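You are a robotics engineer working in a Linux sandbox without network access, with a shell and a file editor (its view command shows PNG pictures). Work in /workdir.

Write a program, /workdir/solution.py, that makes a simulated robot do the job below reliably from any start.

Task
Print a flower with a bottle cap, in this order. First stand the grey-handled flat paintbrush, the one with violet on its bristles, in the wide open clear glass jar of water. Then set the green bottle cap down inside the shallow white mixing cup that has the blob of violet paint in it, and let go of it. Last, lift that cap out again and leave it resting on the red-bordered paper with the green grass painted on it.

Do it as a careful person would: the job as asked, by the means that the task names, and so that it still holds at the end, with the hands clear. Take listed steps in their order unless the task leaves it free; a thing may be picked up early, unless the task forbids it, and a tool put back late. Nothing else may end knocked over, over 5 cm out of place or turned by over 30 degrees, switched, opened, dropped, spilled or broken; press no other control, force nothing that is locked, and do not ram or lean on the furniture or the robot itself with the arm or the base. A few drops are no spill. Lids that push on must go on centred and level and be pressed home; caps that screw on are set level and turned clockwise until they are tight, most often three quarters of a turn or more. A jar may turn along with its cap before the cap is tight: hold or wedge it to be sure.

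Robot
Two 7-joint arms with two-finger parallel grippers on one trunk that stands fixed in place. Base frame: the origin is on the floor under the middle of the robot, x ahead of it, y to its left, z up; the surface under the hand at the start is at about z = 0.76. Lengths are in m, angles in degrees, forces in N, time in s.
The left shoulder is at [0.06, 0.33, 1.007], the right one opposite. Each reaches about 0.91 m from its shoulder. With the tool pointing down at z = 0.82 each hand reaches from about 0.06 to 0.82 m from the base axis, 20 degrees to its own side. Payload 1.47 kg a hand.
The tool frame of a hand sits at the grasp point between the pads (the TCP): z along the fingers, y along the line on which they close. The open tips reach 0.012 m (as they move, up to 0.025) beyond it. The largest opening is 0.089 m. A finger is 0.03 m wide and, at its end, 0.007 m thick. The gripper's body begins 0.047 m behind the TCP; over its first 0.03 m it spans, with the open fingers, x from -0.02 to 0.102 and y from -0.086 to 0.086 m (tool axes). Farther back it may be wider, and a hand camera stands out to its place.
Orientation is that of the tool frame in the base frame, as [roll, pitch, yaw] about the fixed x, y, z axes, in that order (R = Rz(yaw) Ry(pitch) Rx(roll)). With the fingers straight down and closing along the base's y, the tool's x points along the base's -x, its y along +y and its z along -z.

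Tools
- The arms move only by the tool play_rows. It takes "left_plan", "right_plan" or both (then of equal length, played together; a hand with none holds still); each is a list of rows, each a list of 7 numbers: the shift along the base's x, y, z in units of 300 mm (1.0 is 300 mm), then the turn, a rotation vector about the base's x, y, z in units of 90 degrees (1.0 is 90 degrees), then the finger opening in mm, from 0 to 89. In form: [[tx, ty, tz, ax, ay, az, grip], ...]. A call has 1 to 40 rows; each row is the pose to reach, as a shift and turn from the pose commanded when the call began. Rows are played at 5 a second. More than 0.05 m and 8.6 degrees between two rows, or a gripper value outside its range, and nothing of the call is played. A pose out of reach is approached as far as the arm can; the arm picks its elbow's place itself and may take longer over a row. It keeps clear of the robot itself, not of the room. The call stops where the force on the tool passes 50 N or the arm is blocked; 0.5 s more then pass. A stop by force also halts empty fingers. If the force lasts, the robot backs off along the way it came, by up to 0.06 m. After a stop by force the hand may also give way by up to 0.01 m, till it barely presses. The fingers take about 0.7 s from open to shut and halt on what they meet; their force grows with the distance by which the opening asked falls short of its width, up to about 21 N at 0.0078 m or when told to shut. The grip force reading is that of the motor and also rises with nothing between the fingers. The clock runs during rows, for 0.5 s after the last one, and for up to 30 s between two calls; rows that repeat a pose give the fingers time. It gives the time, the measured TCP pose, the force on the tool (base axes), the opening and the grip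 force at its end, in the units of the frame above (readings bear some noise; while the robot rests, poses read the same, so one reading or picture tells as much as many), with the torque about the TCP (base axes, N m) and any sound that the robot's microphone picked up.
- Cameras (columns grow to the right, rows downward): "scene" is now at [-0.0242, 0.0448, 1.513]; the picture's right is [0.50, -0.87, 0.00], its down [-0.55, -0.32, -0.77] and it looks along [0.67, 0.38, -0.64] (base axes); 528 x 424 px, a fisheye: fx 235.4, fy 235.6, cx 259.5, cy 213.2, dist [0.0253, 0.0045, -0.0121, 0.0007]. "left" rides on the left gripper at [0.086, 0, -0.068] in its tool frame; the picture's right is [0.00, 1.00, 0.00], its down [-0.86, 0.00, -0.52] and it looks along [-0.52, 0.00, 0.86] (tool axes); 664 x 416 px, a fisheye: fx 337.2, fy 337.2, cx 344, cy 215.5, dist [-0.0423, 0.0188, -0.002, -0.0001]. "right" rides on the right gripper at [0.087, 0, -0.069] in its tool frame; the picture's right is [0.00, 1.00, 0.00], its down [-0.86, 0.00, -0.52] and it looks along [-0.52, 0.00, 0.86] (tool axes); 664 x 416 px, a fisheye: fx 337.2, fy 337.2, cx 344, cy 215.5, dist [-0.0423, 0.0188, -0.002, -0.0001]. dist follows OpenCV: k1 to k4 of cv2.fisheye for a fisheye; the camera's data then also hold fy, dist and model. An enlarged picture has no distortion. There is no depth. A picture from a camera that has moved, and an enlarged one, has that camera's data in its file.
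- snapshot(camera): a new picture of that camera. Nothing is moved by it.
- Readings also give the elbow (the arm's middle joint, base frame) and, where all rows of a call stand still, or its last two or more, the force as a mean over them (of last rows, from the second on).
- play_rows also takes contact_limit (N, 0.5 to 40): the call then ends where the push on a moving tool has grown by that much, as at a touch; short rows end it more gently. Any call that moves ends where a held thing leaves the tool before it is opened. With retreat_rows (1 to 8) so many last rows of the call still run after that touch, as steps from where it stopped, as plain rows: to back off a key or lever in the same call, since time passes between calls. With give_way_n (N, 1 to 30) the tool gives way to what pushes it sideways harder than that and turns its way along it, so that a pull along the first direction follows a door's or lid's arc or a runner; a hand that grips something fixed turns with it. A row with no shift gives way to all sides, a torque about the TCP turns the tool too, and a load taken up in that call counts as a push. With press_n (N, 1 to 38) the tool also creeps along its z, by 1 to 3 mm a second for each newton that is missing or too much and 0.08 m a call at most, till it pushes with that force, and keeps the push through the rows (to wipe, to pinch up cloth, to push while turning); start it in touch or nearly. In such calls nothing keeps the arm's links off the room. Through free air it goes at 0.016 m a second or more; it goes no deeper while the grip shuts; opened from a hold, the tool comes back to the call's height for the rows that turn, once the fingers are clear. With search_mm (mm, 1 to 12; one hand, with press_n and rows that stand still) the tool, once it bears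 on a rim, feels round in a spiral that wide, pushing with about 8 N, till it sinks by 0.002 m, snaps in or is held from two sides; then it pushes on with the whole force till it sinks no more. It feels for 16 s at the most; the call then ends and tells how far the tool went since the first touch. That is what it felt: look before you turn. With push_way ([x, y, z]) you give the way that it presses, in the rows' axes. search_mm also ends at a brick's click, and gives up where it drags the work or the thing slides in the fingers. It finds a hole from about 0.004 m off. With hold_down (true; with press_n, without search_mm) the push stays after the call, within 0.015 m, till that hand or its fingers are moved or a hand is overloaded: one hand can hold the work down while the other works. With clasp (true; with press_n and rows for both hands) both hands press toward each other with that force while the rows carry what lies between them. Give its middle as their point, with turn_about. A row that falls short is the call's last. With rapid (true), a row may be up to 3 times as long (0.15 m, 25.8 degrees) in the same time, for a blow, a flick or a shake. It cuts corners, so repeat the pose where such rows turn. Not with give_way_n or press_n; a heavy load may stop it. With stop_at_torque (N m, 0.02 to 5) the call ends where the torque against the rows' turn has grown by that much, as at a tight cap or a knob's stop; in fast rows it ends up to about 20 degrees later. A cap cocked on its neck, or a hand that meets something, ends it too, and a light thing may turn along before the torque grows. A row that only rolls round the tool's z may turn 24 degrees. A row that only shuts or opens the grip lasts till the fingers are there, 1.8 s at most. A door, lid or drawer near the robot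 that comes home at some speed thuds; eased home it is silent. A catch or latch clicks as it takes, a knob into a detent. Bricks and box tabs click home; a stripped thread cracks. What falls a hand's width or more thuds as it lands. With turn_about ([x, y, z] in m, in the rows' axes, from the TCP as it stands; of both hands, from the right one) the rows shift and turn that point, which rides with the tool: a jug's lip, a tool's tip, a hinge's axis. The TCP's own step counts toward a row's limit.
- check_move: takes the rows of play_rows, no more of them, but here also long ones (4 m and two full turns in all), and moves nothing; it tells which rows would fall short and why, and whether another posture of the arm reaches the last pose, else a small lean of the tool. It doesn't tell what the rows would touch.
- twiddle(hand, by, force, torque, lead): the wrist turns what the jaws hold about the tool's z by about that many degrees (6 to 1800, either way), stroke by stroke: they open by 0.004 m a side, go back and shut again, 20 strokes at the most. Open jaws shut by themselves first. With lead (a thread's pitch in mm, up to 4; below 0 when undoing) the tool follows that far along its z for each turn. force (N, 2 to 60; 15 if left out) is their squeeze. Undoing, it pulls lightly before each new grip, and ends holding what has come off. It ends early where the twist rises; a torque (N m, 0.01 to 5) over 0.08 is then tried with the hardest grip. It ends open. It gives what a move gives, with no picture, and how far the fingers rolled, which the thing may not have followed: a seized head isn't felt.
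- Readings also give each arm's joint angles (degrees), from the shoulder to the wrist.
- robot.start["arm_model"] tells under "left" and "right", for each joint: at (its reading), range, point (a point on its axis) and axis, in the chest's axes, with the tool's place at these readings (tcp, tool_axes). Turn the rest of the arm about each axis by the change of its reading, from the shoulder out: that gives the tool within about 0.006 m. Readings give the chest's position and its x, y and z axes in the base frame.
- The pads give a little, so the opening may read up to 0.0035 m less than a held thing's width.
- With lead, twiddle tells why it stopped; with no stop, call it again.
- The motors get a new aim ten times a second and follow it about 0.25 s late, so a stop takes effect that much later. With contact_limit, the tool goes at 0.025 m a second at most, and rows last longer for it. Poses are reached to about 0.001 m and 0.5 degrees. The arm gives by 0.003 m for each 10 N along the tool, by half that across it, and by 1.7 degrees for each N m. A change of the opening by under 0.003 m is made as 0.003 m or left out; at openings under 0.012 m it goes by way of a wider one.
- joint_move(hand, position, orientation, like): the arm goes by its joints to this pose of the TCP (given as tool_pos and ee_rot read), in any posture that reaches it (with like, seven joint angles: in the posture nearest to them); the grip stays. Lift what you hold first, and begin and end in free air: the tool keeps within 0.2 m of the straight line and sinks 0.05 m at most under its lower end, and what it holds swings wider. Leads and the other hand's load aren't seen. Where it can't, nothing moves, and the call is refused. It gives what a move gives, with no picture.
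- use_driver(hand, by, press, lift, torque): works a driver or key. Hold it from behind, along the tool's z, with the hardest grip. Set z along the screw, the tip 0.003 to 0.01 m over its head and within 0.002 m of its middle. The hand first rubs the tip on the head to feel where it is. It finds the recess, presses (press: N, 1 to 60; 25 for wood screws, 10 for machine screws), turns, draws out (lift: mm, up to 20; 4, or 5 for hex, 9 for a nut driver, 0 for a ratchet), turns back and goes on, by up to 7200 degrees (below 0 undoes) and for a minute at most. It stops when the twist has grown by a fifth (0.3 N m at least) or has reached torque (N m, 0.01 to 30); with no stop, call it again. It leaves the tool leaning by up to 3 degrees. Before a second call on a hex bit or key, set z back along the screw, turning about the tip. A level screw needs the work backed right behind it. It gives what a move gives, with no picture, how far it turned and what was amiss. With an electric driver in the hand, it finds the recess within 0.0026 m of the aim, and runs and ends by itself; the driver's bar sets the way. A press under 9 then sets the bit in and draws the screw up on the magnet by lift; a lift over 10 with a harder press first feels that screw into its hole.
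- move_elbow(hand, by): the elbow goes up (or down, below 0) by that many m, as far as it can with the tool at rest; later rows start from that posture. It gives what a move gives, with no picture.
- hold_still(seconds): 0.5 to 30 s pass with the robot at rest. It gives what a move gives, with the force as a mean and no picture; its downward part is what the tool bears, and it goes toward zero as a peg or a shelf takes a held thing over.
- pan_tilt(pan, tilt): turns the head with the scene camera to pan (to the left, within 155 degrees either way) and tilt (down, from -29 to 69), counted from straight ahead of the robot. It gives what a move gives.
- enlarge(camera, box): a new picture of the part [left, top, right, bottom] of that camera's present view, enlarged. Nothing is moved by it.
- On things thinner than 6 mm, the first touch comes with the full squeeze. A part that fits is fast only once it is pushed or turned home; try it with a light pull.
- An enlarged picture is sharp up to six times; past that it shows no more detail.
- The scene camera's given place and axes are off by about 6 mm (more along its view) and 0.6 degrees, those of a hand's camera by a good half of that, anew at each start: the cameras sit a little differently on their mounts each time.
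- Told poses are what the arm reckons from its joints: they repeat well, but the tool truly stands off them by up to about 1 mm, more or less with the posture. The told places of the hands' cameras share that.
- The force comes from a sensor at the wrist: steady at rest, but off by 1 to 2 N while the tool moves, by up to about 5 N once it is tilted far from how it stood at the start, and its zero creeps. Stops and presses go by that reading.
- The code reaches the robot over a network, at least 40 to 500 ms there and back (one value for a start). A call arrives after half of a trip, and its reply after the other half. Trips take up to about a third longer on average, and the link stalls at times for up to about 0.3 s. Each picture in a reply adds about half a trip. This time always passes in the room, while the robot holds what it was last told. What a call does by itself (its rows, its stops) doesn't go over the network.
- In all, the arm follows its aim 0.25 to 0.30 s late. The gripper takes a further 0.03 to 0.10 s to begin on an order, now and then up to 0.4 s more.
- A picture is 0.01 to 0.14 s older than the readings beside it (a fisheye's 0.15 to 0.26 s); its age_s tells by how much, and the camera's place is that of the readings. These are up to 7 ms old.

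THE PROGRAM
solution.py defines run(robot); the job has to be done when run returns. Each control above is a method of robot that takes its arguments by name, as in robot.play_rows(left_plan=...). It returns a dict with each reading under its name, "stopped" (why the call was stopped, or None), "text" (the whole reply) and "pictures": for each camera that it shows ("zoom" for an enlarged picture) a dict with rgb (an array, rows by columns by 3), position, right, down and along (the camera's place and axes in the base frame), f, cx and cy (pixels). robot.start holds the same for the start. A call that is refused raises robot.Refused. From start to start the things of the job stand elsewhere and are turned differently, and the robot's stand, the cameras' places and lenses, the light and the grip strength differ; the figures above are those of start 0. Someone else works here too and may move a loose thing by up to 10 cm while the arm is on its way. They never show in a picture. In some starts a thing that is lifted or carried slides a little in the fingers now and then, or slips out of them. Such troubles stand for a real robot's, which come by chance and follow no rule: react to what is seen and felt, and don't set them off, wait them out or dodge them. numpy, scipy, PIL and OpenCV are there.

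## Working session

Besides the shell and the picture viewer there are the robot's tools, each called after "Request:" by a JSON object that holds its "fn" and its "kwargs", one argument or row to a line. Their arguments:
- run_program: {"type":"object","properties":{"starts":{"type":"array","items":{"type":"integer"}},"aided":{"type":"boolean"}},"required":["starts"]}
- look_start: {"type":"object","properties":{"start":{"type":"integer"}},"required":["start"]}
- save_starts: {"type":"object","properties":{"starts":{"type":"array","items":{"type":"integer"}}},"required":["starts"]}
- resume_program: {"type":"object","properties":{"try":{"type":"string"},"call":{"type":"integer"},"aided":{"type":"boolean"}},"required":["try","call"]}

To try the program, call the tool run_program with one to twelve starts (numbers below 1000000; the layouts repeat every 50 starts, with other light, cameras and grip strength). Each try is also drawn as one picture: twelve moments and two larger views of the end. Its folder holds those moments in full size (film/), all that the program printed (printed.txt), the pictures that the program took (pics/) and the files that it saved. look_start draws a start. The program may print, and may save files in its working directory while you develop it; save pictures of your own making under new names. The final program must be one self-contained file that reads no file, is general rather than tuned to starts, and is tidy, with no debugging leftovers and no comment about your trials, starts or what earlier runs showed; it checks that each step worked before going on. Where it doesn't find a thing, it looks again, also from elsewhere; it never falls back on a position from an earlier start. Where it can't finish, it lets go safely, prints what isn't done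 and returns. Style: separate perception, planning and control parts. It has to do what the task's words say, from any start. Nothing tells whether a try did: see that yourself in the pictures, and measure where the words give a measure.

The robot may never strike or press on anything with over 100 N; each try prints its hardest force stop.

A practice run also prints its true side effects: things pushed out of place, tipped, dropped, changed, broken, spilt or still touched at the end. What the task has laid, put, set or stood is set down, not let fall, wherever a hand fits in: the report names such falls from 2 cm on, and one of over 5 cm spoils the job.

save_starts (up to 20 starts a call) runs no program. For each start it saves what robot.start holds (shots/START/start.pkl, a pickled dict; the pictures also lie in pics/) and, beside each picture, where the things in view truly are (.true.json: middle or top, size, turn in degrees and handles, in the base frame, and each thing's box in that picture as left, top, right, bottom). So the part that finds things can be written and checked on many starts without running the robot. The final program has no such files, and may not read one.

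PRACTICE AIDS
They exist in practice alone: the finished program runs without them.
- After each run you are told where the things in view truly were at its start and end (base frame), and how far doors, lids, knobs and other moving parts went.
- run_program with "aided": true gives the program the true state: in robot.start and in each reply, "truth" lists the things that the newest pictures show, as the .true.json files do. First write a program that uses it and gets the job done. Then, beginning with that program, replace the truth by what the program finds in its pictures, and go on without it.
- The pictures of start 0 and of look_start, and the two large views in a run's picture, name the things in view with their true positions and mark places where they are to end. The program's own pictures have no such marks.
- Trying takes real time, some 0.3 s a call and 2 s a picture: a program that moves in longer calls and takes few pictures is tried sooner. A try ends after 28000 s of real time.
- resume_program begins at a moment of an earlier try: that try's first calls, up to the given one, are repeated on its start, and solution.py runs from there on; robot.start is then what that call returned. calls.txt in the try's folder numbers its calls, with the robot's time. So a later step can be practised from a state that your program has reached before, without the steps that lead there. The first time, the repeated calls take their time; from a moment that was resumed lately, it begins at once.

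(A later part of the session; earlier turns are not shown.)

```bash
cd /workdir; sed -n 1,520p dev/core.py
```

```text
"""Prints a flower: stands the brush in the water jar, dips the bottle cap in the paint, sets it on the paper.

The right hand moves the brush while the left hand's camera watches the jar; then the left hand moves the cap.
Lengths are in metres, angles in degrees, places in the base frame.
"""
import itertools
from collections import namedtuple

import cv2
import numpy as np
from scipy import ndimage
from scipy.spatial.transform import Rotation as Rot

TABLE = 0.760
JAR_MOUTH, JAR_TOP, JAR_FLOOR = 0.0283, TABLE + 0.0875, TABLE + 0.008
CUP_RIM, CUP_TOP, CUP_FLOOR = 0.0425, TABLE + 0.0305, TABLE + 0.002
CAP_RADIUS, CAP_HEIGHT = 0.014, 0.013
BRUSH_LENGTH, BRUSH_PAINT, BRUSH_BRISTLES = 0.187, 0.171, 0.178  # from the butt: tip, edge and middle of the paint
PAPER_HALF = np.array([0.1025, 0.0715])  # half the length and width of the red border

CAMERA = np.array([0.086, 0.0, -0.069])  # a hand camera's place, in tool axes
PAD = np.array([0.0, 0.0, 0.01])  # the middle of the shut pads, in tool axes
FINGER_TIP, FINGER_HALF = 0.025, 0.015  # reach of nearly shut fingers beyond the TCP; half their width
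UP = np.array([0.0, 0.0, 1.0])

Brush = namedtuple("Brush", "butt way")
Paper = namedtuple("Paper", "middle heading")
Load = namedtuple("Load", "name tip place tool")  # a held thing, its far end in tool axes, the pose it was taken at


# ---------------------------------------------------------------- geometry

def unit(v):
    return v / np.linalg.norm(v, axis=-1, keepdims=True)


def level(degrees):
    a = np.radians(degrees)
    return np.stack([np.cos(a), np.sin(a), np.zeros_like(a)], -1)


def bearing(v):
    return np.degrees(np.arctan2(v[1], v[0]))


def apart(a, b):
    """Distance on the level."""
    return np.linalg.norm(np.asarray(a)[..., :2] - np.asarray(b)[..., :2], axis=-1)


def at_height(xy, z):
    xy = np.asarray(xy, float)[..., :2]
    return np.concatenate([xy, np.broadcast_to(z, xy.shape[:-1])[..., None]], -1)


def turned(points, heading):
    """Level offsets of points given as (along, across) a heading, or each of several headings."""
    way = level(np.asarray(heading, float))[..., None, :]
    return points[:, :1] * way + points[:, 1:] * np.cross(UP, way)


def grid(*axes):
    return np.array(list(itertools.product(*axes)), float)


def disc(radius, step):
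    """Level offsets that fill a circle."""
    offsets = at_height(grid(*[np.arange(-radius, radius + step / 2, step)] * 2), 0.0)
    return offsets[np.linalg.norm(offsets, axis=1) <= radius]


def ramp(value, low, high):
    return np.clip((value - low) / (high - low), 0, 1)


def climb(score, x, step, rounds, reach=2):
    """Maximises a vectorised score on ever finer grids around x."""
    offsets = grid(*[range(-reach, reach + 1)] * len(x))
    offsets = offsets[np.argsort(np.abs(offsets).sum(1), kind="stable")]
    step = np.array(step, float)
    for _ in range(rounds):
        trials = x + offsets * step
        values = score(trials)
        x, step = trials[np.argmax(values)], step * 0.6
    return x, values.max()


# ---------------------------------------------------------------- perception

class Picture:
    """A fisheye or enlarged picture with its camera's geometry."""

    def __init__(self, data, shift=0.0, gains=1.0):
        self.rgb = cv2.GaussianBlur(np.float32(data["rgb"] * gains), (0, 0), 0.7)
        self.position = np.array(data["position"]) + shift
        self.axes = np.array([data["right"], data["down"], data["along"]])
        self.focal = np.array([data["f"], data.get("fy", data["f"])])
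        self.centre = np.array([data["cx"], data["cy"]])
        self.dist = list(data["dist"]) if data.get("model") == "fisheye" else None

    def bend(self, angle):
        return angle * np.polyval(self.dist[::-1] + [1.0], angle * angle)

    def project(self, points):
        q = (points - self.position) @ self.axes.T
        if self.dist is None:
            scale = 1 / np.maximum(q[..., 2], 1e-3)
        else:
            r = np.hypot(q[..., 0], q[..., 1]) + 1e-9
            scale = self.bend(np.minimum(np.arctan2(r, q[..., 2]), 1.3)) / r
        return self.centre + self.focal * q[..., :2] * scale[..., None]

    def rays(self, pixels):
        xy = (np.asarray(pixels, float) - self.centre) / self.focal
        if self.dist is not None:
            r = np.linalg.norm(xy, axis=-1, keepdims=True) + 1e-9
            angles = np.linspace(0, 1.3, 200)
            xy = xy / r * np.tan(np.interp(r, self.bend(angles), angles))
        return unit(at_height(xy, 1.0) @ self.axes)

    def on_plane(self, pixels, point, normal=UP):
        rays = self.rays(pixels)
        return self.position + rays * (((point - self.position) @ normal) / (rays @ normal))[..., None]

    def scale(self, point):
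        """Pixels to the metre at a point."""
        return self.focal[0] / np.linalg.norm(point - self.position)

    def read(self, layer, pixels):
        flat = np.float32(pixels.reshape(-1, 2))
        padded = np.pad(flat, ((0, -len(flat) % 1024), (0, 0))).reshape(-1, 1024, 2)
        values = cv2.remap(layer, padded, None, cv2.INTER_LINEAR).reshape(-1, *layer.shape[2:])
        return values[:len(flat)].reshape(*pixels.shape[:-1], *layer.shape[2:])

    def sample(self, layer, points):
        return self.read(layer, self.project(points))

    def colours(self, points):
        return self.sample(self.rgb, points)


class TopView:
    """A picture redrawn on a level plane, as seen from above; rows run along x, columns along y."""

    def __init__(self, picture, centre, z, half, cell):
        self.picture, self.cell, self.z = picture, cell, z
        self.origin = np.array(centre[:2]) - half
        steps = np.arange(int(2 * half / cell) + 1)
        self.points = self.place(np.stack(np.meshgrid(steps, steps, indexing="ij"), -1))
        self.pixels = picture.project(self.points)
        self.rgb = self.draw(picture.rgb)
        self.seen = self.draw(np.ones(picture.rgb.shape[:2], np.float32)) > 0.99

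    def draw(self, layer):
        return self.picture.read(layer, self.pixels)

    def place(self, cells):
        return at_height(self.origin + np.asarray(cells) * self.cell, self.z)

    def moved(self, layer, by):
        """The layer as read at a level offset from each cell."""
        shift = np.array([[1, 0, -by[1] / self.cell], [0, 1, -by[0] / self.cell]])
        return cv2.warpAffine(layer, shift, layer.shape[::-1])

    def ring(self, layers, radius):
        """Mean round a circle of layers that belong to evenly spaced directions from its middle."""
        ways = level(np.arange(len(layers)) * 360 / len(layers))
        return sum(self.moved(layer * self.seen, way * radius) for layer, way in zip(layers, ways)) / len(ways)

    def stencil(self, layer, offsets):
        """Mean of a layer at these level offsets from each cell."""
        cells = np.round(offsets[:, :2] / self.cell).astype(int)
        reach = np.abs(cells).max()
        kernel = np.zeros((2 * reach + 1,) * 2, np.float32)
        np.add.at(kernel, tuple(cells.T + reach), 1 / len(cells))
        return cv2.filter2D(np.float32(layer), -1, kernel, borderType=cv2.BORDER_CONSTANT)

    def peaks(self, layer, least):
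        """Places of the local maxima over a least value, the highest first."""
        cells = np.argwhere((layer == ndimage.maximum_filter(layer, int(0.03 / self.cell))) & (layer > least))
        return list(self.place(cells[np.argsort(-layer[tuple(cells.T)])]))


def green(rgb):
    r, g, b = np.moveaxis(rgb, -1, 0)
    return ramp((g - np.maximum(1.2 * r, b)) / (g + 10), 0.05, 0.25)


def violet(rgb):
    r, g, b = np.moveaxis(rgb, -1, 0)
    return ramp((r + 2) / (g + 2), 0.8, 1.1) * ramp(b / (np.maximum(g, 0.8 * r) + 8), 1.3, 1.8)


def peach(rgb):
    r, g, b = np.moveaxis(rgb, -1, 0)
    return ramp(r / (g + 2), 1.03, 1.15) * ramp(r / (b + 2), 1.1, 1.3)


def red(rgb):
    r, g, b = np.moveaxis(rgb, -1, 0)
    return ramp((r - g) / (r + 20), 0.04, 0.14) * ramp(b / (g + 1), 0.8, 0.95) * ramp(r / (b + 1), 0.8, 0.95)


def blue(rgb):
    r, g, b = np.moveaxis(rgb, -1, 0)
    return ramp((np.minimum(g, b) - r) / (g + 10), 0.25, 0.45) * ramp(b / (g + 1), 0.8, 1.0)


def grey(rgb):
    r, g, b = np.moveaxis(rgb, -1, 0)
    return ramp(np.minimum(g, b) / (r + 1), 0.55, 0.7) * ramp(r / (np.maximum(g, b) + 1), 0.2, 0.45)


def contrast(a, b):
    return 1 - np.exp(-np.maximum(np.abs(a - b).max(-1) - 5, 0) / 14)


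def blobs(mask):
    """Middle pixel and area of each patch of a mask, the largest first."""
    _, _, stats, middles = cv2.connectedComponentsWithStats(np.uint8(mask))
    return sorted(zip(middles[1:], stats[1:, cv2.CC_STAT_AREA]), key=lambda blob: -blob[1])


def white_gains(picture):
    """Channel gains that take a camera's colour cast out of the pale things it sees."""
    low, high = picture.rgb.min(2), picture.rgb.max(2)
    pale = picture.rgb[(low > 0.72 * high) & (low > 80) & (high < 250)]
    return 1 / np.median(pale / pale[:, 1:2], 0) if len(pale) > 1000 else np.ones(3)


# Edges of an open finger as its camera sees them: two ends and the way out, from the pad's face, in tool axes.
FINGER_EDGES = [((0.0106, 0, 0.0097), (-0.0094, 0, 0.0097), (0, 0, 1)),
                ((-0.0138, 0, 0.0046), (-0.0138, 0, -0.0124), (-1, 0, 0)),
                ((0.0156, 0.003, 0.0095), (0.0156, 0.006, 0.0095), (0, 0, 1)),
                ((0.0156, 0.0073, 0.0076), (0.0156, 0.0073, 0.0006), (0, 1, 0))]


def camera_shift(picture, tcp, tool, opening):
    """How far a hand camera sits off its told place, in tool axes, from the outline of its own open fingers."""
    points, along, outward = [], [], []
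    for mirror, (a, b, out) in itertools.product(([1, 1, 1], [1, -1, 1]), FINGER_EDGES):
        points += list((np.linspace(a, b, 8) + [0, opening / 2, 0]) * mirror)
        along += [np.subtract(b, a) * mirror] * 8
        outward += [np.multiply(out, mirror)] * 8
    points = tcp + np.array(points) @ tool.T
    pixels = picture.project(points)
    normals = unit(picture.project(points + 0.01 * np.array(along) @ tool.T) - pixels)[:, ::-1] * [1, -1]
    out = picture.project(points + 1e-4 * np.array(outward) @ tool.T) - pixels
    normals *= np.sign((out * normals).sum(1, keepdims=True))
    shift = np.zeros(3)
    for width, step, rounds in ((3.0, 0.002, 3), (1.0, 0.0006, 5)):
        light = cv2.GaussianBlur(np.clip(picture.rgb.max(2), 50, 110), (0, 0), 0.8 * width)

        def edge(shifts):
            at = picture.project(points - (shifts @ tool.T)[:, None])
            return (picture.read(light, at + width * normals) - picture.read(light, at - width * normals)).mean(1)

        shift, score = climb(edge, shift, [step] * 3, rounds, reach=3)
    return shift if score > 18 else np.zeros(3)


def find_jar(picture, near, half=0.2, least=0.45):
    """Middle of the glass jar's mouth, which shows as a thin dark ring; or None."""
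    view = TopView(picture, near, JAR_TOP, half + JAR_MOUTH, 0.0007)
    light = np.log(view.rgb[..., 1:].mean(2) + 20)
    lines = [ramp(np.minimum(view.moved(light, step), view.moved(light, -step)) - light, 0, 0.08)
             for step in 0.002 * level(np.arange(0, 180, 7.5))]
    rims = [cv2.dilate(lines[k] - lines[k - 12], np.ones((2, 2))) for k in range(24)]
    score = view.ring(rims * 2, JAR_MOUTH)
    score -= cv2.GaussianBlur(score, (0, 0), 0.006 / view.cell)
    return next(iter(view.peaks(score, least)), None)


def find_cup(picture, near, half=0.2, paint=0.02):
    """Middle of the rim of the white cup whose floor shows at least this share of violet; or None."""
    view = TopView(picture, near, CUP_TOP, half + CUP_RIM, 0.001)
    ways = level(np.arange(0, 360, 7.5))
    light = np.log(picture.rgb[..., 0] + 30)
    flat = view.draw(light)
    edges = [ramp(view.moved(flat, -step) - view.moved(flat, step), 0, 0.3) for step in 0.0015 * ways]
    floor = at_height(grid(*[np.linspace(-0.02, 0.02, 15)] * 2), CUP_FLOOR - CUP_TOP)

    def outline(places):
        rim = at_height(places, CUP_TOP)[:, None] + CUP_RIM * ways
        return ramp(picture.sample(light, rim - 0.0008 * ways) - picture.sample(light, rim + 0.0008 * ways), 0, 1).mean(1)

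    for place in view.peaks(view.ring(edges, CUP_RIM), 0.47):
        if violet(picture.colours(place + floor)).mean() >= paint:
            return at_height(climb(outline, place[:2], [0.0007] * 2, 4)[0], CUP_TOP)
    return None


def find_cap(picture, near, half=0.5):
    """Middle of the top of the green cap, by the outline of a standing cylinder; or None."""
    layer = green(picture.rgb)
    ways = level(np.arange(0, 360, 10.0))
    top = TABLE + CAP_HEIGHT

    def outline(places):
        edge = at_height(places, top)[:, None] + CAP_RADIUS * ways
        edge[..., 2] -= CAP_HEIGHT * (((edge - picture.position) * ways).sum(-1) < 0)
        inside = 2 * picture.sample(layer, edge - 0.0012 * ways) + picture.sample(layer, edge - 0.006 * ways)
        return (inside / 3 - picture.sample(layer, edge + 0.0012 * ways)).mean(1)

    fits = []
    for pixel, area in blobs(cv2.erode(layer, np.ones((3, 3))) > 0.5):
        place = picture.on_plane(pixel, (top - CAP_HEIGHT / 2) * UP)
        share = area / (np.pi * (CAP_RADIUS * picture.scale(place)) ** 2)
        if picture.rays(pixel)[2] < -0.3 and 0.25 < share < 3 and apart(place, near) < half:
            fits.append(climb(outline, place[:2], [0.002] * 2, 6))
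    place, score = max(fits, key=lambda fit: fit[1], default=(None, 0))
    return at_height(place, top) if score > 0.5 else None


def find_paper(picture, near, half=0.25):
    """The sheet with a red border and green strokes on it; or None."""
    view = TopView(picture, near, TABLE, half + 0.1, 0.0025)
    border = cv2.dilate(view.draw(cv2.dilate(red(picture.rgb), np.ones((3, 3)))), np.ones((2, 2)))
    run = np.linspace(-1, 1, 60)
    outline = np.vstack([grid(run, [-1, 1]), grid([-1, 1], run)]) * PAPER_HALF
    best, paper = 0.3, None
    for heading in np.arange(0, 180, 2.0):
        score = view.stencil(border, turned(outline, heading))
        if score.max() > best:
            best, paper = score.max(), Paper(view.place(np.unravel_index(score.argmax(), score.shape)), heading)
    if paper is None:
        return None
    sheet = picture.colours(paper.middle + turned(grid(run, run) * PAPER_HALF, paper.heading))
    return paper if green(sheet).mean() > 0.003 and blue(sheet).mean() < 0.2 else None


def bristle_seeds(picture, z):
    """Places on a level plane that may be the brush's paint, each with its distance beyond the paint's edge."""
    paint, spread = violet(picture.rgb), np.ones((9, 9))
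    edges = blobs(cv2.dilate(peach(picture.rgb), spread) * cv2.dilate(paint, spread) > 0.3)
    seeds = [(picture.on_plane(pixel, z * UP), 0.0) for pixel, _ in edges[:12]]
    for pixel, area in blobs(paint > 0.2)[:20]:
        place = picture.on_plane(pixel, z * UP)
        if 2e-6 < area / picture.scale(place) ** 2 < 1e-4:
            seeds.append((place, 0.004))
    return seeds


def sight_brush(picture, z=TABLE + 0.02):
    """Where the brush's butt and the edge of its paint show on a level plane; or None."""
    back = np.arange(0.012, 0.150, 0.003)
    width = np.interp(BRUSH_PAINT - back, [0, 0.03, 0.06], [0.0015, 0.003, 0.0042])

    def colours(trials, along, across=0.0):
        offsets = turned(np.column_stack(np.broadcast_arrays(along, across)), trials[:, 2])
        return picture.colours(at_height(trials, z)[:, None] + offsets)

    def likeness(trials):
        sides = [contrast(*(colours(trials, -back, sign * (width + gap)) for gap in (-0.0008, 0.0008)))
                 for sign in (-1, 1)]
        handle = (np.minimum(*sides) + sum(sides)) / 3 * grey(colours(trials, -back))
        painted = violet(colours(trials, np.array([0.001, 0.003, 0.006])))
        bare = colours(trials, np.array([-0.001, -0.003, -0.005]))
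        return 0.7 * handle.mean(1) + 0.15 * (painted + (peach(bare) + grey(bare) * (1 - violet(bare))) / 2).mean(1)

    fits = []
    for place, beyond in bristle_seeds(picture, z):
        trials = grid(*(place[:2, None] + [-0.002, 0, 0.002]), np.arange(0, 360, 1.0))
        trials[:, :2] -= beyond * level(trials[:, 2])[:, :2]
        fits.append(climb(likeness, trials[np.argmax(likeness(trials))], [0.0007, 0.0007, 0.4], 6))
    fit, score = max(fits, key=lambda fit: fit[1], default=(None, 0))
    if score < 0.62:
        return None
    along = -np.arange(0.08, 0.26, 0.0005)
    middle, left, right = (colours(fit[None], along, across)[0] for across in (0, 0.006, -0.006))
    there = np.minimum(contrast(middle, left), contrast(middle, right)) * grey(middle)
    paint = at_height(fit, z)
    return np.array([paint + along[np.argmax(np.cumsum(there - 0.5))] * level(fit[2]), paint])


def triangulate_brush(first, second, z):
    """The brush in space, from two pictures taken to either side of it; or None if they disagree."""
    sights = sight_brush(first, z), sight_brush(second, z)
    if sights[0] is None or sights[1] is None:
        return None
    ends = []
    for a, b in zip(*sights):
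        across = np.cross(a - first.position, sights[0][1] - sights[0][0])
        end = second.on_plane(second.project(b), a, unit(across))
        if np.linalg.norm(np.cross(end - a, unit(a - first.position))) > 0.012:
            return None
        ends.append(at_height(end, max(end[2], TABLE + 0.002)))
    if abs(np.linalg.norm(ends[1] - ends[0]) - BRUSH_PAINT) > 0.015:
        return None
    way = unit(ends[1] - ends[0])
    return Brush((ends[0] + ends[1] - BRUSH_PAINT * way) / 2, way)


def change(picture, before):
    """How much each pixel differs from an earlier picture taken from the same place."""
    rows, columns = np.indices(picture.rgb.shape[:2])
    earlier = before.colours(before.position + picture.rays(np.stack([columns, rows], -1)))
    return np.abs(picture.rgb - earlier).max(2)


def find_bristles(picture, before, expected, normal):
    """Middle of the paint on the held brush, which lies in the plane between the pads; or None."""
    r, g, b = np.moveaxis(picture.rgb, -1, 0)
    places = []
    for pixel, area in blobs((b > 1.7 * g + 5) & (r > 0.65 * g) & (change(picture, before) > 25)):
        place = picture.on_plane(pixel, expected, normal)
        if 1.5e-5 < area / picture.scale(place) ** 2 < 2.5e-4 and np.linalg.norm(place - expected) < 0.08:
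            places.append(place)
    return min(places, key=lambda place: np.linalg.norm(place - expected), default=None)


def handle_in_jar(sights):
    """Whether the same grey handle rises out of the jar's mouth in two of these (picture, jar) pairs."""
    pairs = np.array(list(itertools.product(disc(0.032, 0.004), disc(0.027, 0.003))))
    mouth, way = pairs[:, 1], unit(pairs[:, 1] - pairs[:, 0] + (JAR_TOP - JAR_FLOOR) * UP)
    handle = mouth[:, None] + way[:, None] * np.linspace(0, 0.07, 12)[:, None]
    scores = []
    for picture, jar in sights:
        aside = 0.0065 * unit(np.cross(way, jar - picture.position))[:, None]
        middle, left, right = (picture.colours(jar + handle + k * aside) for k in (0, 1, -1))
        scores.append((np.minimum(contrast(middle, left), contrast(middle, right)) * grey(middle)).mean(1))
    return len(scores) > 1 and np.sort(scores, 0)[-2].max() > 0.74


def clutter(picture, centre, half=0.08):
    """Points round a place, and level with it, that show something other than the bare table or the green cap."""
    view = TopView(picture, centre, centre[2], half, 0.002)
    bare = np.maximum(blue(view.rgb), green(view.rgb)) > 0.3
    return view.points[ndimage.binary_opening(view.seen & ~bare, np.ones((3, 3)))]


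def paint_pots(picture, centre, half=0.16):
    """Points round a place that show a patch of violet, such as the open paint pot."""
    view = TopView(picture, centre, TABLE + 0.025, half, 0.002)
    return view.points[ndimage.binary_opening(violet(view.rgb) > 0.5, np.ones((3, 3)))]


# ---------------------------------------------------------------- planning

class ArmModel:
    """Forward and inverse kinematics of one arm, for many poses at once."""
    REST = np.array([20.0, 10.0, 0.0, 100.0, 0.0, 60.0, 0.0])
    STIFFNESS = np.array([0.1, 0.3, 1.0, 0.05, 0.5, 0.3, 0.15])

    def __init__(self, start, side):
        model = start["arm_model"][side]
        chest, axes = np.array(start["chest position"]), np.array(start["chest axes"])
        self.zero = np.array(model["at"])
        self.limits = np.array(model["range"], float) + [5, -5]
        self.limits[3, 0] = 28  # the arm is never stretched quite straight
        self.points = chest + np.array(model["point"]) @ axes
        self.axes = unit(np.array(model["axis"]) @ axes)
        self.tcp = chest + np.array(model["tcp"]) @ axes
        self.tool = (np.array(model["tool_axes"]) @ axes).T

    def azimuth(self, place):
        """Direction from the shoulder to a place."""
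        return bearing(np.asarray(place)[:2] - self.points[0, :2])

    def forward(self, q):
        turn, shift = np.tile(np.eye(3), (len(q), 1, 1)), np.zeros((len(q), 3))
        points, axes = [], []
        for point, axis, angle in zip(self.points, self.axes, (q - self.zero).T):
            points.append(turn @ point + shift)
            axes.append(turn @ axis)
            turn = turn @ Rot.from_rotvec(np.radians(angle)[:, None] * axis).as_matrix()
            shift = points[-1] - turn @ point
        return turn @ self.tcp + shift, turn @ self.tool, np.stack(points, 1), np.stack(axes, 1)

    def solve(self, places, tools, q, rounds=60):
        """Joint angles near the rest posture for each pose, and the error that remains."""
        low, high = self.limits.T
        for k in range(rounds):
            at, tool, points, axes = self.forward(q)
            error = np.hstack([(places - at) / 0.3, Rot.from_matrix(tools @ tool.transpose(0, 2, 1)).as_rotvec()])
            columns = np.concatenate([np.cross(axes, at[:, None] - points) / 0.3, axes], 2)
            jacobian = columns.transpose(0, 2, 1)
            inverse = columns @ np.linalg.inv(jacobian @ columns + 1e-3 * np.eye(6))
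            over = np.maximum(q - high + 25, 0) + np.minimum(q - low - 25, 0)
            drift = -np.radians(self.STIFFNESS * (q - self.REST) + 3 * over)[..., None] * 0.15 * (k < rounds - 8)
            step = (drift + inverse @ (error[..., None] - jacobian @ drift))[..., 0]
            step *= 0.3 / np.maximum(0.3, np.abs(step).max(1, keepdims=True))
            q = np.clip(q + np.degrees(step), low, high)
        return q, np.linalg.norm(error, axis=1)

    def easiest(self, options, now):
        """Of options (place, tool, penalty), the one that the arm reaches at most ease, with its joint angles."""
        places, tools, penalties = (np.array(column * 2) for column in zip(*options))
        seeds = np.repeat([self.REST + np.eye(7)[6] * roll for roll in (-110, 110)], len(options), 0)
        q, error = self.solve(places, tools, seeds)
        strain = (self.STIFFNESS * np.radians(q - self.REST) ** 2).sum(1) + 0.15 * (np.radians(q - now) ** 2).sum(1)
        strain += np.exp(-q[:, 5].clip(-20, None) / 12) + np.exp((30 - q[:, 3]) / 6) + np.exp((np.abs(q[:, 6]) - 155) / 8)
        best = np.argmin(penalties + strain + 3000 * np.maximum(error - 0.002, 0))
        return (places[best], tools[best], q[best]) if error[best] < 0.02 else None


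def frame(heading, lean=0.0):
    """Tool axes with the fingers leaning from straight down toward a heading, the camera on the other side."""
    return Rot.from_euler("ZY", [heading, 180 - lean], degrees=True).as_matrix()


def search_spots(near):
    """Places to look at, from the likeliest one outward until the table in reach is covered."""
    spots = grid([0.5, 0.78], np.linspace(-0.46, 0.46, 5))
    return [at_height(spot, TABLE + 0.04) for spot in [near, *spots[np.argsort(apart(spots, near))]]]


def view_options(target, azimuths, slants, distances):
    """Poses from which a hand camera sees a target clear of its fingers; the first values are the best."""
    options = []
    for (i, azimuth), (j, slant), (k, distance) in itertools.product(*map(enumerate, (azimuths, slants, distances))):
        camera = target - distance * frame(azimuth, slant)[:, 2]
        for roll in range(0, 360, 30):
            tool = frame(azimuth, slant) @ Rot.from_euler("ZY", [roll, 20], degrees=True).as_matrix()
            options.append((camera - tool @ CAMERA, tool, i + j + k + 20 * max(0, tool[2, 2] + 0.25)))
    return [option for option in options if option[0][2] > TABLE + 0.22]


def watch_options(jar, azimuth, clear_y):
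    """Poses from which the left camera sees the jar from the side, out of the right hand's way."""
```

```bash
cd /workdir; sed -n 520,1067p dev/core.py
```

```text
    """Poses from which the left camera sees the jar from the side, out of the right hand's way."""
    options = view_options(jar, azimuth - np.array([70, 80, 60]), [52, 58, 46], np.arange(0.42, 0.95, 0.08))
    return [(place, tool, penalty / 2) for place, tool, penalty in options
            if place[1] > clear_y and place[2] > TABLE + 0.29]


def brush_grasp_options(brush, jar, things):
    """Grips near the butt, best leaning toward the bristles so that the wrist can later stand the brush up."""
    heading, pitch = bearing(brush.way), np.degrees(np.arcsin(-brush.way[2]))
    tools = [(frame(heading - 180, -np.clip(slant - pitch, -10, 55)), (45 - slant) / 6) for slant in (45, 35, 25, 12)]
    tools += [(frame(heading, min(slant - pitch, 12)), 7 - slant / 8) for slant in (10, -5, -18)]
    options = []
    for (tool, penalty), grip in itertools.product(tools, (0.032, 0.048, 0.064)):
        point = brush.butt + grip * brush.way
        lowest = -FINGER_TIP * tool[2, 2] + FINGER_HALF * abs(tool[2, 0])
        place = point - 0.008 * tool[:, 2]
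        place -= tool[:, 2] * max(0, TABLE - 0.003 + lowest - place[2]) / -tool[2, 2]
        along, across = np.abs((things - point) @ level(heading + np.array([0.0, 90.0])).T).T
        in_the_way = ramp(along, 0.026, 0.018) * ramp(across, 0.03, 0.022) * (across > 0.01)
        body = place + grid([-0.02, 0.04, 0.1], [-0.06, 0, 0.06], [-0.05, -0.11]) @ tool.T
        at_the_jar = ramp(apart(body, jar), 0.07, 0.04) * (body[:, 2] < JAR_TOP + 0.02)
        options.append((place, tool, penalty + 150 * grip + 0.1 * in_the_way.sum() + 20 * at_the_jar.max()))
    return options


def jar_entry(jar, way):
    """Where a brush that comes in along a direction meets the jar's floor, clear of mouth and wall."""
    return jar + (way / -way[2]) * (JAR_TOP - JAR_FLOOR) - at_height(way, 0) / -way[2] * 0.036


def insertion_options(jar, azimuth, held):
    """Hand poses with the held brush about upright and its tip just inside the jar's mouth."""
    options = []
    for turn, lean in grid([-22, -14, -30], np.arange(20, 92, 4)):
        tool = frame(azimuth + turn, lean) if held.way[0] > 0 else frame(azimuth - turn + 180, -lean)
        way = tool @ held.way
        tilt = np.degrees(np.arctan2(np.hypot(*way[:2]), -way[2]))
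        if tilt < 25:
            place = jar_entry(jar, way) - 0.07 * way - tool @ (held.butt + BRUSH_LENGTH * held.way)
            options.append((place, tool, (tilt / 12) ** 2))
    return options


def upright_options(place, azimuth, jar, things=(), across=None):
    """Poses with the fingers straight down over a place, turned to keep clear of the jar and of other things."""
    options = []
    for turn in np.arange(-90, 91, 10):
        tool = frame(azimuth + 180 + turn)
        penalty = (turn / 60) ** 2
        outline = place + np.array([[0.1, 0, 0], [0, 0.06, 0], [0, -0.06, 0]]) @ tool.T
        penalty += 20 * ramp(apart(outline, jar), 0.12, 0.05).max()
        if len(things):
            x, y = np.abs((things - place) @ tool[:, :2]).T
            penalty += 0.1 * (ramp(x, 0.028, 0.018) * ramp(y, 0.06, 0.03)).sum()
        if across is not None:
            penalty += (abs(across @ tool[:, 1]) / 0.0012) ** 2
        options.append((place, tool, penalty))
    return options


def paper_margin(paper, places):
    """How far inside the paper's border places lie."""
    axes = level(paper.heading + np.array([0.0, 90.0]))
    return (PAPER_HALF - np.abs((places - paper.middle) @ axes.T)).min(-1)


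def paper_room(paper, places, pots, vessels):
    """How well places on the paper suit the cap and the fingers round it; 1 is ample."""
    room = np.minimum(paper_margin(paper, places) / 0.04, (apart(places[:, None], vessels).min(1) - CUP_RIM) / 0.06)
    return np.minimum(room, apart(places[:, None], pots).min(1) / 0.06) if len(pots) else room


def paper_spot(paper, pots, vessels):
    places = paper.middle + turned(grid(*[np.linspace(-1, 1, 41)] * 2) * PAPER_HALF, paper.heading)
    return places[np.argmax(paper_room(paper, places, pots, vessels))]


# ---------------------------------------------------------------- control

class Setback(Exception):
    """Something went otherwise than planned; the step can be tried afresh."""


class OutOfReach(Setback):
    """No posture of the arm fits the plan; nothing has moved."""


def expect(condition, trouble):
    if not condition:
        raise Setback(trouble)


class Hand:
    """One arm with its gripper and camera."""
    WIDE = 89.0

    def __init__(self, robot, side):
        self.robot, self.side = robot, side
        self.readings = robot.start
        self.model = ArmModel(robot.start, side)
        self.outward = np.sign(self.model.points[0, 1])
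        self.grip = self.WIDE
        self.load = None
        self.other = None
        self.first_pose = self.pose()
        self.first_picture = Picture(robot.start["pictures"][side])
        self.gains = white_gains(self.first_picture)
        self.shift = camera_shift(self.first_picture, *self.first_pose, self.reading("opening"))

    def reading(self, name):
        return self.readings[f"{self.side}_{name}"]

    def pose(self):
        tool = Rot.from_euler("xyz", self.reading("ee_rot"), degrees=True).as_matrix()
        return np.array(self.reading("tool_pos")), tool

    def look(self):
        return self._picture(self.robot.snapshot(camera=self.side)["pictures"][self.side])

    def zoom(self, target, radius):
        (tcp, tool), (first_tcp, first_tool) = self.pose(), self.first_pose
        target = first_tcp + first_tool @ tool.T @ (target - tcp)
        pixel, size = self.first_picture.project(target), radius * self.first_picture.scale(target)
        limit = np.array(self.first_picture.rgb.shape[1::-1])
        box = [*np.clip(pixel - size, 0, limit - 40), *np.clip(pixel + size, 40, limit)]
        return self._picture(self.robot.enlarge(camera=self.side, box=[int(v) for v in box])["pictures"]["zoom"])

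    def _picture(self, data):
        return Picture(data, self.pose()[1] @ self.shift, self.gains)

    def room(self, places):
        """How near places come to the other hand."""
        return np.linalg.norm(places - self.other.pose()[0], axis=-1).min()

    def choose(self, options):
        choice = self.model.easiest(options, np.array(self.reading("joint angles"))) if options else None
        if choice is None:
            raise OutOfReach(f"the {self.side} hand can't reach the place")
        return choice

    def _play(self, place, tool, step, **limits):
        tcp, now = self.pose()
        shift = place - tcp
        turn = np.zeros(3) if tool is None else Rot.from_matrix(tool @ now.T).as_rotvec(degrees=True)
        count = int(np.clip(np.ceil(max(np.linalg.norm(shift) / step, np.linalg.norm(turn) / 7.5)), 1, 39))
        rows = [[*map(float, shift * k / count / 0.3), *map(float, turn * k / count / 90), self.grip]
                for k in [*range(1, count + 1), count]]
        self.readings = self.robot.play_rows(**{f"{self.side}_plan": rows}, **limits)
        self._check_load()
        return self.readings["stopped"]

    def _check_load(self):
        if self.load and self.reading("opening") < 0.002:
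            name, self.load = self.load.name, None
            raise Setback(f"the {name} has slipped out of the fingers")

    def move(self, place, tool=None, step=0.025):
        """A straight move through free air."""
        self._play(place, tool, step)
        expect(np.linalg.norm(self.pose()[0] - place) < 0.01, f"the {self.side} hand fell short of its aim")

    def feel(self, place, force=3.0):
        """A slow straight move that ends at a touch; tells whether there was one."""
        return bool(self._play(place, None, 0.004, contact_limit=force))

    def cruise_height(self, tool):
        """Height of the TCP at which the hand and its load pass over everything on the table."""
        hang = -(tool @ self.load.tip)[2] if self.load else 0.0
        return TABLE + max(0.22, 0.15 + hang)

    def rise(self, height=None):
        tcp, tool = self.pose()
        height = height or self.cruise_height(tool)
        if tcp[2] < height - 0.01:
            self._play(at_height(tcp, height), None, 0.02)

    def travel(self, place, tool, posture):
        """A move by the joints, high over the table, that ends with a straight way down."""
        self.rise()
        above = at_height(place, max(place[2], self.cruise_height(tool)))
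        try:
            self.readings = self.robot.joint_move(
                hand=self.side, position=above.tolist(), like=posture.tolist(),
                orientation=Rot.from_matrix(tool).as_euler("xyz", degrees=True).tolist())
            self._check_load()
        except self.robot.Refused:
            expect(self.room(np.linspace(self.pose()[0], above, 20)) > 0.18, "the other hand is in the way")
            expect(not self._play(above, tool, 0.025), f"the {self.side} hand was stopped on its way")
        if np.linalg.norm(self.pose()[0] - place) > 0.002:
            self.move(place, tool)

    def fingers(self, opening):
        """Sets the opening, in mm, and waits for it."""
        self.grip, self.load = float(opening), None
        self.readings = self.robot.play_rows(**{f"{self.side}_plan": [[0.0] * 6 + [self.grip]] * 3})

    def take(self, name, least, most, tip):
        """Shuts the fingers on a thing of a width between two values; opens them again on anything else."""
        opening = self.grip
        self.fingers(0)
        if not least < self.reading("opening") < most:
            self.fingers(opening)
            raise Setback(f"the fingers did not close on the {name}")
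        tcp, tool = self.pose()
        self.load = Load(name, tool.T @ (tip - tcp), tcp, tool)

    def park(self):
        place = np.array([0.36, 0.42 * self.outward, TABLE + 0.32])
        if np.linalg.norm(self.pose()[0] - place) > 0.01:
            self.travel(*self.choose([(place, frame(heading), 0) for heading in range(0, 360, 30)]))

    def put_back(self):
        """Sets down what the hand holds where it was taken from."""
        if self.load:
            place, tool = self.load.place, self.load.tool
            self.travel(*self.choose([(place + 0.08 * UP, tool, 0)]))
            self.feel(place - 0.035 * UP)
            self.fingers(1000 * self.reading("opening") + 6)


class Job:
    """The three steps. Each one looks before it acts, checks its outcome and raises Setback if that is amiss."""
    HOVER = TABLE + 0.11
    CAP_GRIP = FINGER_TIP + 0.0035  # height of the TCP over the surface on which the gripped cap stands

    def __init__(self, robot):
        self.robot = robot
        self.left, self.right = Hand(robot, "left"), Hand(robot, "right")
        self.left.other, self.right.other = self.right, self.left
        self.places = {}  # where each thing was seen last
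        self.held_brush = None  # the brush in the right tool's axes
        self.watch = self.watch_shift = None  # the left camera's first picture of the jar, and its correction

    def search(self, hand, name, find):
        """Looks over the table, spot by spot and then again from another side, until find gives a result."""
        if not hand.load and hand.grip < hand.WIDE:
            hand.rise()
            hand.fingers(hand.WIDE)
        first = self.places.get(name, (0.66, 0.1 * hand.outward))
        for turn, spot in itertools.product((0, -50), search_spots(first)):
            azimuths = hand.model.azimuth(spot) + turn + np.array([0, -20, 20])
            views = view_options(spot, azimuths, [20, 32], [0.42, 0.5])
            try:
                hand.travel(*hand.choose([view for view in views if hand.room(view[0]) > 0.28]))
                found = find(spot)
            except OutOfReach:
                continue
            if found is not None:
                return found
        raise Setback(f"the {name} is nowhere to be seen")

    # ---- the brush

    def stand_brush(self):
        hand = self.right
        self.left.park()
        self.locate_jar()
        if hand.load:
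            hand.park()
        elif self.held_brush and self.brush_stands():
            return
        else:
            self.take_brush(*self.locate_brush())
        self.post_watcher()
        self.hover_over_jar()
        self.lower_brush()
        self.left.park()
        expect(self.brush_stands(), "the brush is not seen in the jar")

    def view_jar(self, jar, turn=0, slants=(22, 32, 42)):
        """A close picture of the jar by the right camera, past a held brush, and where the jar is in it."""
        hand = self.right
        azimuths = hand.model.azimuth(jar) + turn + np.array([0, -15, 15])
        distances, aside = ([0.38, 0.44], 0.08) if hand.load else ([0.3, 0.36], 0.0)
        views = view_options(jar, azimuths, slants, distances)
        hand.travel(*hand.choose([(place + aside * tool[:, 1], tool, penalty) for place, tool, penalty in views]))
        picture = hand.zoom(jar, 0.14)
        return picture, find_jar(picture, jar, 0.13)

    def locate_jar(self):
        def confirmed(spot):
            jar = find_jar(self.right.zoom(spot, 0.23), spot, 0.25, least=0.4)
            return None if jar is None else self.view_jar(jar)[1]

        self.places["jar"] = self.search(self.right, "jar", confirmed)

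    def brush_stands(self):
        """Whether the brush is seen in the jar from two sides."""
        sights = []
        for turn in (-10, 40, -45):
            picture, jar = self.view_jar(self.places["jar"], turn, (35, 28, 42))
            if jar is not None:
                sights.append((picture, jar))
            if handle_in_jar(sights):
                return True
        return False

    def locate_brush(self):
        """The lying brush, from two pictures taken to either side of it, and the things round it."""
        hand = self.right

        def confirmed(spot):
            sight = sight_brush(hand.zoom(spot, 0.22))
            if sight is None:
                return None
            way = unit(sight[1] - sight[0])
            middle = self.places["brush"] = sight[1] - way * BRUSH_PAINT / 2
            azimuth, across = hand.model.azimuth(middle), np.cross(UP, way)
            outward = np.copysign(0.06, across @ level(azimuth)) * across
            views = view_options(middle + outward, azimuth + np.array([0, -25, 25]), [14, 24, 34], [0.33, 0.38])
            hand.travel(*hand.choose([view for view in views if hand.room(view[0]) > 0.28]))
            first = hand.zoom(middle, 0.14)
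            hand.move(hand.pose()[0] - 2 * outward)
            brush = triangulate_brush(first, hand.zoom(middle, 0.14), middle[2])
            return brush and (brush, clutter(first, brush.butt + 0.05 * brush.way))

        return self.search(hand, "brush", confirmed)

    def take_brush(self, brush, things):
        hand = self.right
        place, tool, posture = hand.choose(brush_grasp_options(brush, self.places["jar"], things))
        hand.grip = 30.0
        hand.travel(place + 0.1 * UP, tool, posture)
        paint = brush.butt + BRUSH_PAINT * brush.way
        sight = sight_brush(hand.look(), paint[2])
        expect(sight is None or apart(sight[1], paint) < 0.015, "the brush is not where it was")
        hand.feel(place)
        expect(hand.pose()[0][2] < place[2] + 0.008, "a finger met something beside the brush")
        hand.take("brush", 0.003, 0.011, brush.butt + BRUSH_LENGTH * brush.way)
        tcp, tool = hand.pose()
        flat = np.array([1, 0, 1])
        self.held_brush = Brush(tool.T @ (brush.butt - tcp) * flat, unit(tool.T @ brush.way * flat))
        hand.move(tcp + 0.05 * UP, step=0.012)

    def brush_in_hand(self):
        """The tip of the held brush and the way it points."""
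        tcp, tool = self.right.pose()
        return tcp + tool @ (self.held_brush.butt + BRUSH_LENGTH * self.held_brush.way), tool @ self.held_brush.way

    def post_watcher(self):
        """Puts the left camera where it sees the jar from the side, and brings it into line with the right one."""
        jar = self.places["jar"]
        if max(self.right.pose()[0][1], self.brush_in_hand()[0][1]) > 0.1:
            self.right.park()
        clear_y = max(self.right.pose()[0][1] + 0.22, self.brush_in_hand()[0][1] + 0.08, jar[1] + 0.2)
        self.left.travel(*self.left.choose(watch_options(jar, self.right.model.azimuth(jar), clear_y)))
        self.watch = self.left.zoom(jar + 0.02 * UP, 0.19)
        seen = find_jar(self.watch, jar, 0.02, least=0.3)
        expect(seen is not None, "the jar is not where it was")
        ray = unit(seen - self.watch.position)
        self.watch_shift = (jar - seen) - ((jar - seen) @ ray) * ray

    def watch_jar(self):
        """A picture of the jar by the left camera, and where the jar is in it."""
        known = self.places["jar"]
        picture = self.left.zoom(known + 0.02 * UP, 0.16)
        picture.position += self.watch_shift
        jar = find_jar(picture, known, 0.008, least=0.3)
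        return picture, find_jar(picture, known, 0.14, least=0.4) if jar is None else jar

    def check_brush_and_jar(self):
        """Looks where the jar stands and how the brush sits in the fingers, and notes both."""
        picture, jar = self.watch_jar()
        expect(jar is not None, "the jar is not seen")
        self.places["jar"] = jar
        (tcp, tool), (butt, way) = self.right.pose(), self.held_brush
        paint = find_bristles(picture, self.watch, tcp + tool @ (butt + BRUSH_BRISTLES * way), tool[:, 1])
        expect(paint is not None, "the bristles are not seen")
        paint, pinch = tool.T @ (paint - tcp), butt + way * ((PAD - butt) @ way)
        way = unit(paint - pinch)
        self.held_brush = Brush(paint - BRUSH_BRISTLES * way, way)

    def hover_over_jar(self):
        """Brings the tip to just over the jar's mouth, pointing into it."""
        hand = self.right
        for _ in range(4):
            jar = self.places["jar"]
            place, tool, posture = hand.choose(insertion_options(jar, hand.model.azimuth(jar), self.held_brush))
            hand.travel(place - 0.09 * tool @ self.held_brush.way, tool, posture)
            self.check_brush_and_jar()
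            if apart(jar, self.places["jar"]) > 0.015:
                continue
            tip, way = self.brush_in_hand()
            hand.move(hand.pose()[0] + jar_entry(self.places["jar"], way) - 0.16 * way - tip)
            hand.feel(hand.pose()[0] + 0.055 * way)
            self.check_brush_and_jar()
            tip, way = self.brush_in_hand()
            if np.linalg.norm(np.cross(jar_entry(self.places["jar"], way) - tip, way)) < 0.008:
                return
        raise Setback("the tip does not come to rest over the jar")

    def lower_brush(self):
        hand, jar = self.right, self.places["jar"]
        tip, way = self.brush_in_hand()
        touched = hand.feel(hand.pose()[0] + jar_entry(jar, way) + 0.02 * way - tip)
        expect(touched and self.brush_in_hand()[0][2] < JAR_FLOOR + 0.02, "the tip did not meet the jar's floor")
        seen = self.watch_jar()[1]
        expect(seen is None or apart(seen, jar) < 0.02, "the jar is not round the brush")
        hand.fingers(25)
        tcp, tool = hand.pose()
        hand.move(tcp - 0.06 * tool[:, 2] + 0.04 * UP, step=0.015)

    # ---- the cap

    def dip_cap(self):
        hand = self.left
        self.right.park()
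        if "cup" not in self.places:
            self.places["cup"] = self.search(hand, "cup", lambda spot: find_cup(hand.zoom(spot, 0.22), spot))
        if not hand.load:
            self.places["cap"] = self.search(hand, "cap", lambda spot: find_cap(hand.look(), spot))
            self.take_cap()
        cup = self.hover_over("cup", find_cup)
        self.lower_cap(cup, CUP_FLOOR, CUP_TOP + 0.012, "the cap did not meet the cup's floor")
        expect(find_cup(hand.look(), cup, 0.008, paint=0) is not None, "the cup is not round the cap")
        self.let_go_of_cap(33)
        picture = hand.look()
        cap, cup = find_cap(picture, cup, 0.1), find_cup(picture, cup, 0.1, paint=0)
        expect(cap is not None and cup is not None and apart(cap, cup) < 0.02, "the cap is not seen in the cup")

    def print_cap(self):
        hand = self.left
        if not hand.load:
            self.take_cap()
        spot = self.hover_over_paper()
        self.lower_cap(spot, TABLE, TABLE + 0.04, "the cap did not meet the paper")
        self.let_go_of_cap(42)
        hand.rise(self.HOVER + 0.04)
        picture = hand.look()
        cap, paper = find_cap(picture, spot, 0.1), find_paper(picture, spot)
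        expect(cap is not None and paper and paper_margin(paper, cap) > CAP_RADIUS, "the cap is not seen on the paper")

    def go_over(self, place, **turning):
        """Brings the left hand over a place with its fingers straight down."""
        hand, jar = self.left, self.places["jar"]
        tcp, tool = hand.pose()
        choice = hand.choose(upright_options(at_height(place, self.HOVER), hand.model.azimuth(place), jar, **turning))
        clear_of_jar = apart(np.linspace(tcp, choice[0], 20), jar).min() > 0.14 or apart(tcp, place) < 0.03
        if tcp[2] < self.HOVER + 0.05 and tool[2, 2] < -0.95 and clear_of_jar:
            hand.rise(self.HOVER)
            hand.move(*choice[:2])
        else:
            hand.travel(*choice)

    def hover_over(self, name, find):
        """Brings the left hand over a thing and follows it until it is seen to stay under the hand."""
        hand = self.left
        for _ in range(5):
            aim = self.places[name]
            self.go_over(aim)
            seen = find(hand.look(), aim, 0.15)
            if seen is None:
                seen = self.search(hand, name, lambda spot: find(hand.look(), spot))
            self.places[name] = seen
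            if apart(seen, aim) < 0.008 and hand.pose()[0][2] < self.HOVER + 0.01:
                return seen
        raise Setback(f"the {name} does not stay in place")

    def hover_over_paper(self):
        """Brings the left hand over a clear place well inside the paper's border."""
        hand = self.left
        hand.rise(self.HOVER)
        paper = find_paper(hand.look(), hand.pose()[0])
        paper = paper or self.search(hand, "paper", lambda spot: find_paper(hand.zoom(spot, 0.22), spot))
        vessels = np.array([self.places["cup"], self.places["jar"]])
        spot = paper.middle
        for _ in range(5):
            self.go_over(spot)
            picture = hand.look()
            paper, pots = find_paper(picture, spot), paint_pots(picture, spot)
            expect(paper, "the paper is not where it was")
            best = paper_spot(paper, pots, vessels)
            here, there = paper_room(paper, np.array([spot, best]), pots, vessels)
            if here > 0.8 * there > 0.4:
                return spot
            spot = best
        raise Setback("there is no clear place on the paper")

    def take_cap(self):
        """Grips the cap by its wall, on the table or in the cup, with the fingers turned to where there is room."""
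        hand = self.left
        hand.rise(self.HOVER)
        hand.grip = hand.WIDE
        cap = self.hover_over("cap", find_cap)
        picture = hand.look()
        cup = find_cup(picture, cap, 0.025, paint=0)
        if cup is None:
            self.go_over(cap, things=clutter(picture, cap))
            place, floor, opening = cap, TABLE, 42.0
        else:
            offset = at_height(cap - cup, 0)
            self.go_over(cap, across=offset if apart(cap, cup) > 0.003 else None)
            along = hand.pose()[1][:, 0]
            place, floor, opening = cap - np.clip(offset @ along, -0.009, 0.009) * along, CUP_FLOOR, 33.0
        seen = find_cap(hand.look(), cap, 0.15)
        expect(seen is not None and apart(seen, cap) < 0.006, "the cap is not where it was")
        place = at_height(place + seen - cap, floor + self.CAP_GRIP)
        hand.grip = opening
        hand.move(place + 0.045 * UP)
        hand.feel(place)
        expect(hand.pose()[0][2] < place[2] + 0.004, "a finger met something beside the cap")
        hand.take("cap", 0.023, 0.031, at_height(seen, floor))
        hand.move(hand.pose()[0] + 0.04 * UP, step=0.01)

    def lower_cap(self, place, floor, clear, trouble):
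        """Lowers the cap, slowly from the height clear on, until it meets a floor."""
        hand = self.left
        hand.move(at_height(place, clear + self.CAP_GRIP))
        touched = hand.feel(at_height(place, floor + self.CAP_GRIP - 0.008), 2.5)
        expect(touched and hand.pose()[0][2] < floor + self.CAP_GRIP + 0.012, trouble)

    def let_go_of_cap(self, opening):
        hand = self.left
        self.places["cap"] = hand.pose()[0]
        hand.fingers(opening)
        hand.move(at_height(self.places["cap"], self.HOVER), step=0.012)

    # ---- the whole

    def attempt(self, step, tries=6):
        """Tries a step until it works; half way through, what the hands hold is set down to be gripped anew."""
        for count in range(tries):
            try:
                if count == 3:
                    self.right.put_back()
                    self.left.put_back()
                step()
                return True
            except (Setback, self.robot.Refused) as setback:
                print(f"Setback: {setback}.")
        return False

    def finish(self):
        for hand in (self.right, self.left):
            self.attempt(hand.put_back, 2)
            self.attempt(hand.park, 2)


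def run(robot):
    job = Job(robot)
    steps = [("stand the brush in the water jar", job.stand_brush),
             ("set the cap down in the mixing cup", job.dip_cap),
             ("leave the cap on the grass paper", job.print_cap)]
    while steps and job.attempt(steps[0][1]):
        print("Done:", steps.pop(0)[0])
    job.finish()
    for name, _ in steps:
        print("Not done:", name)
```

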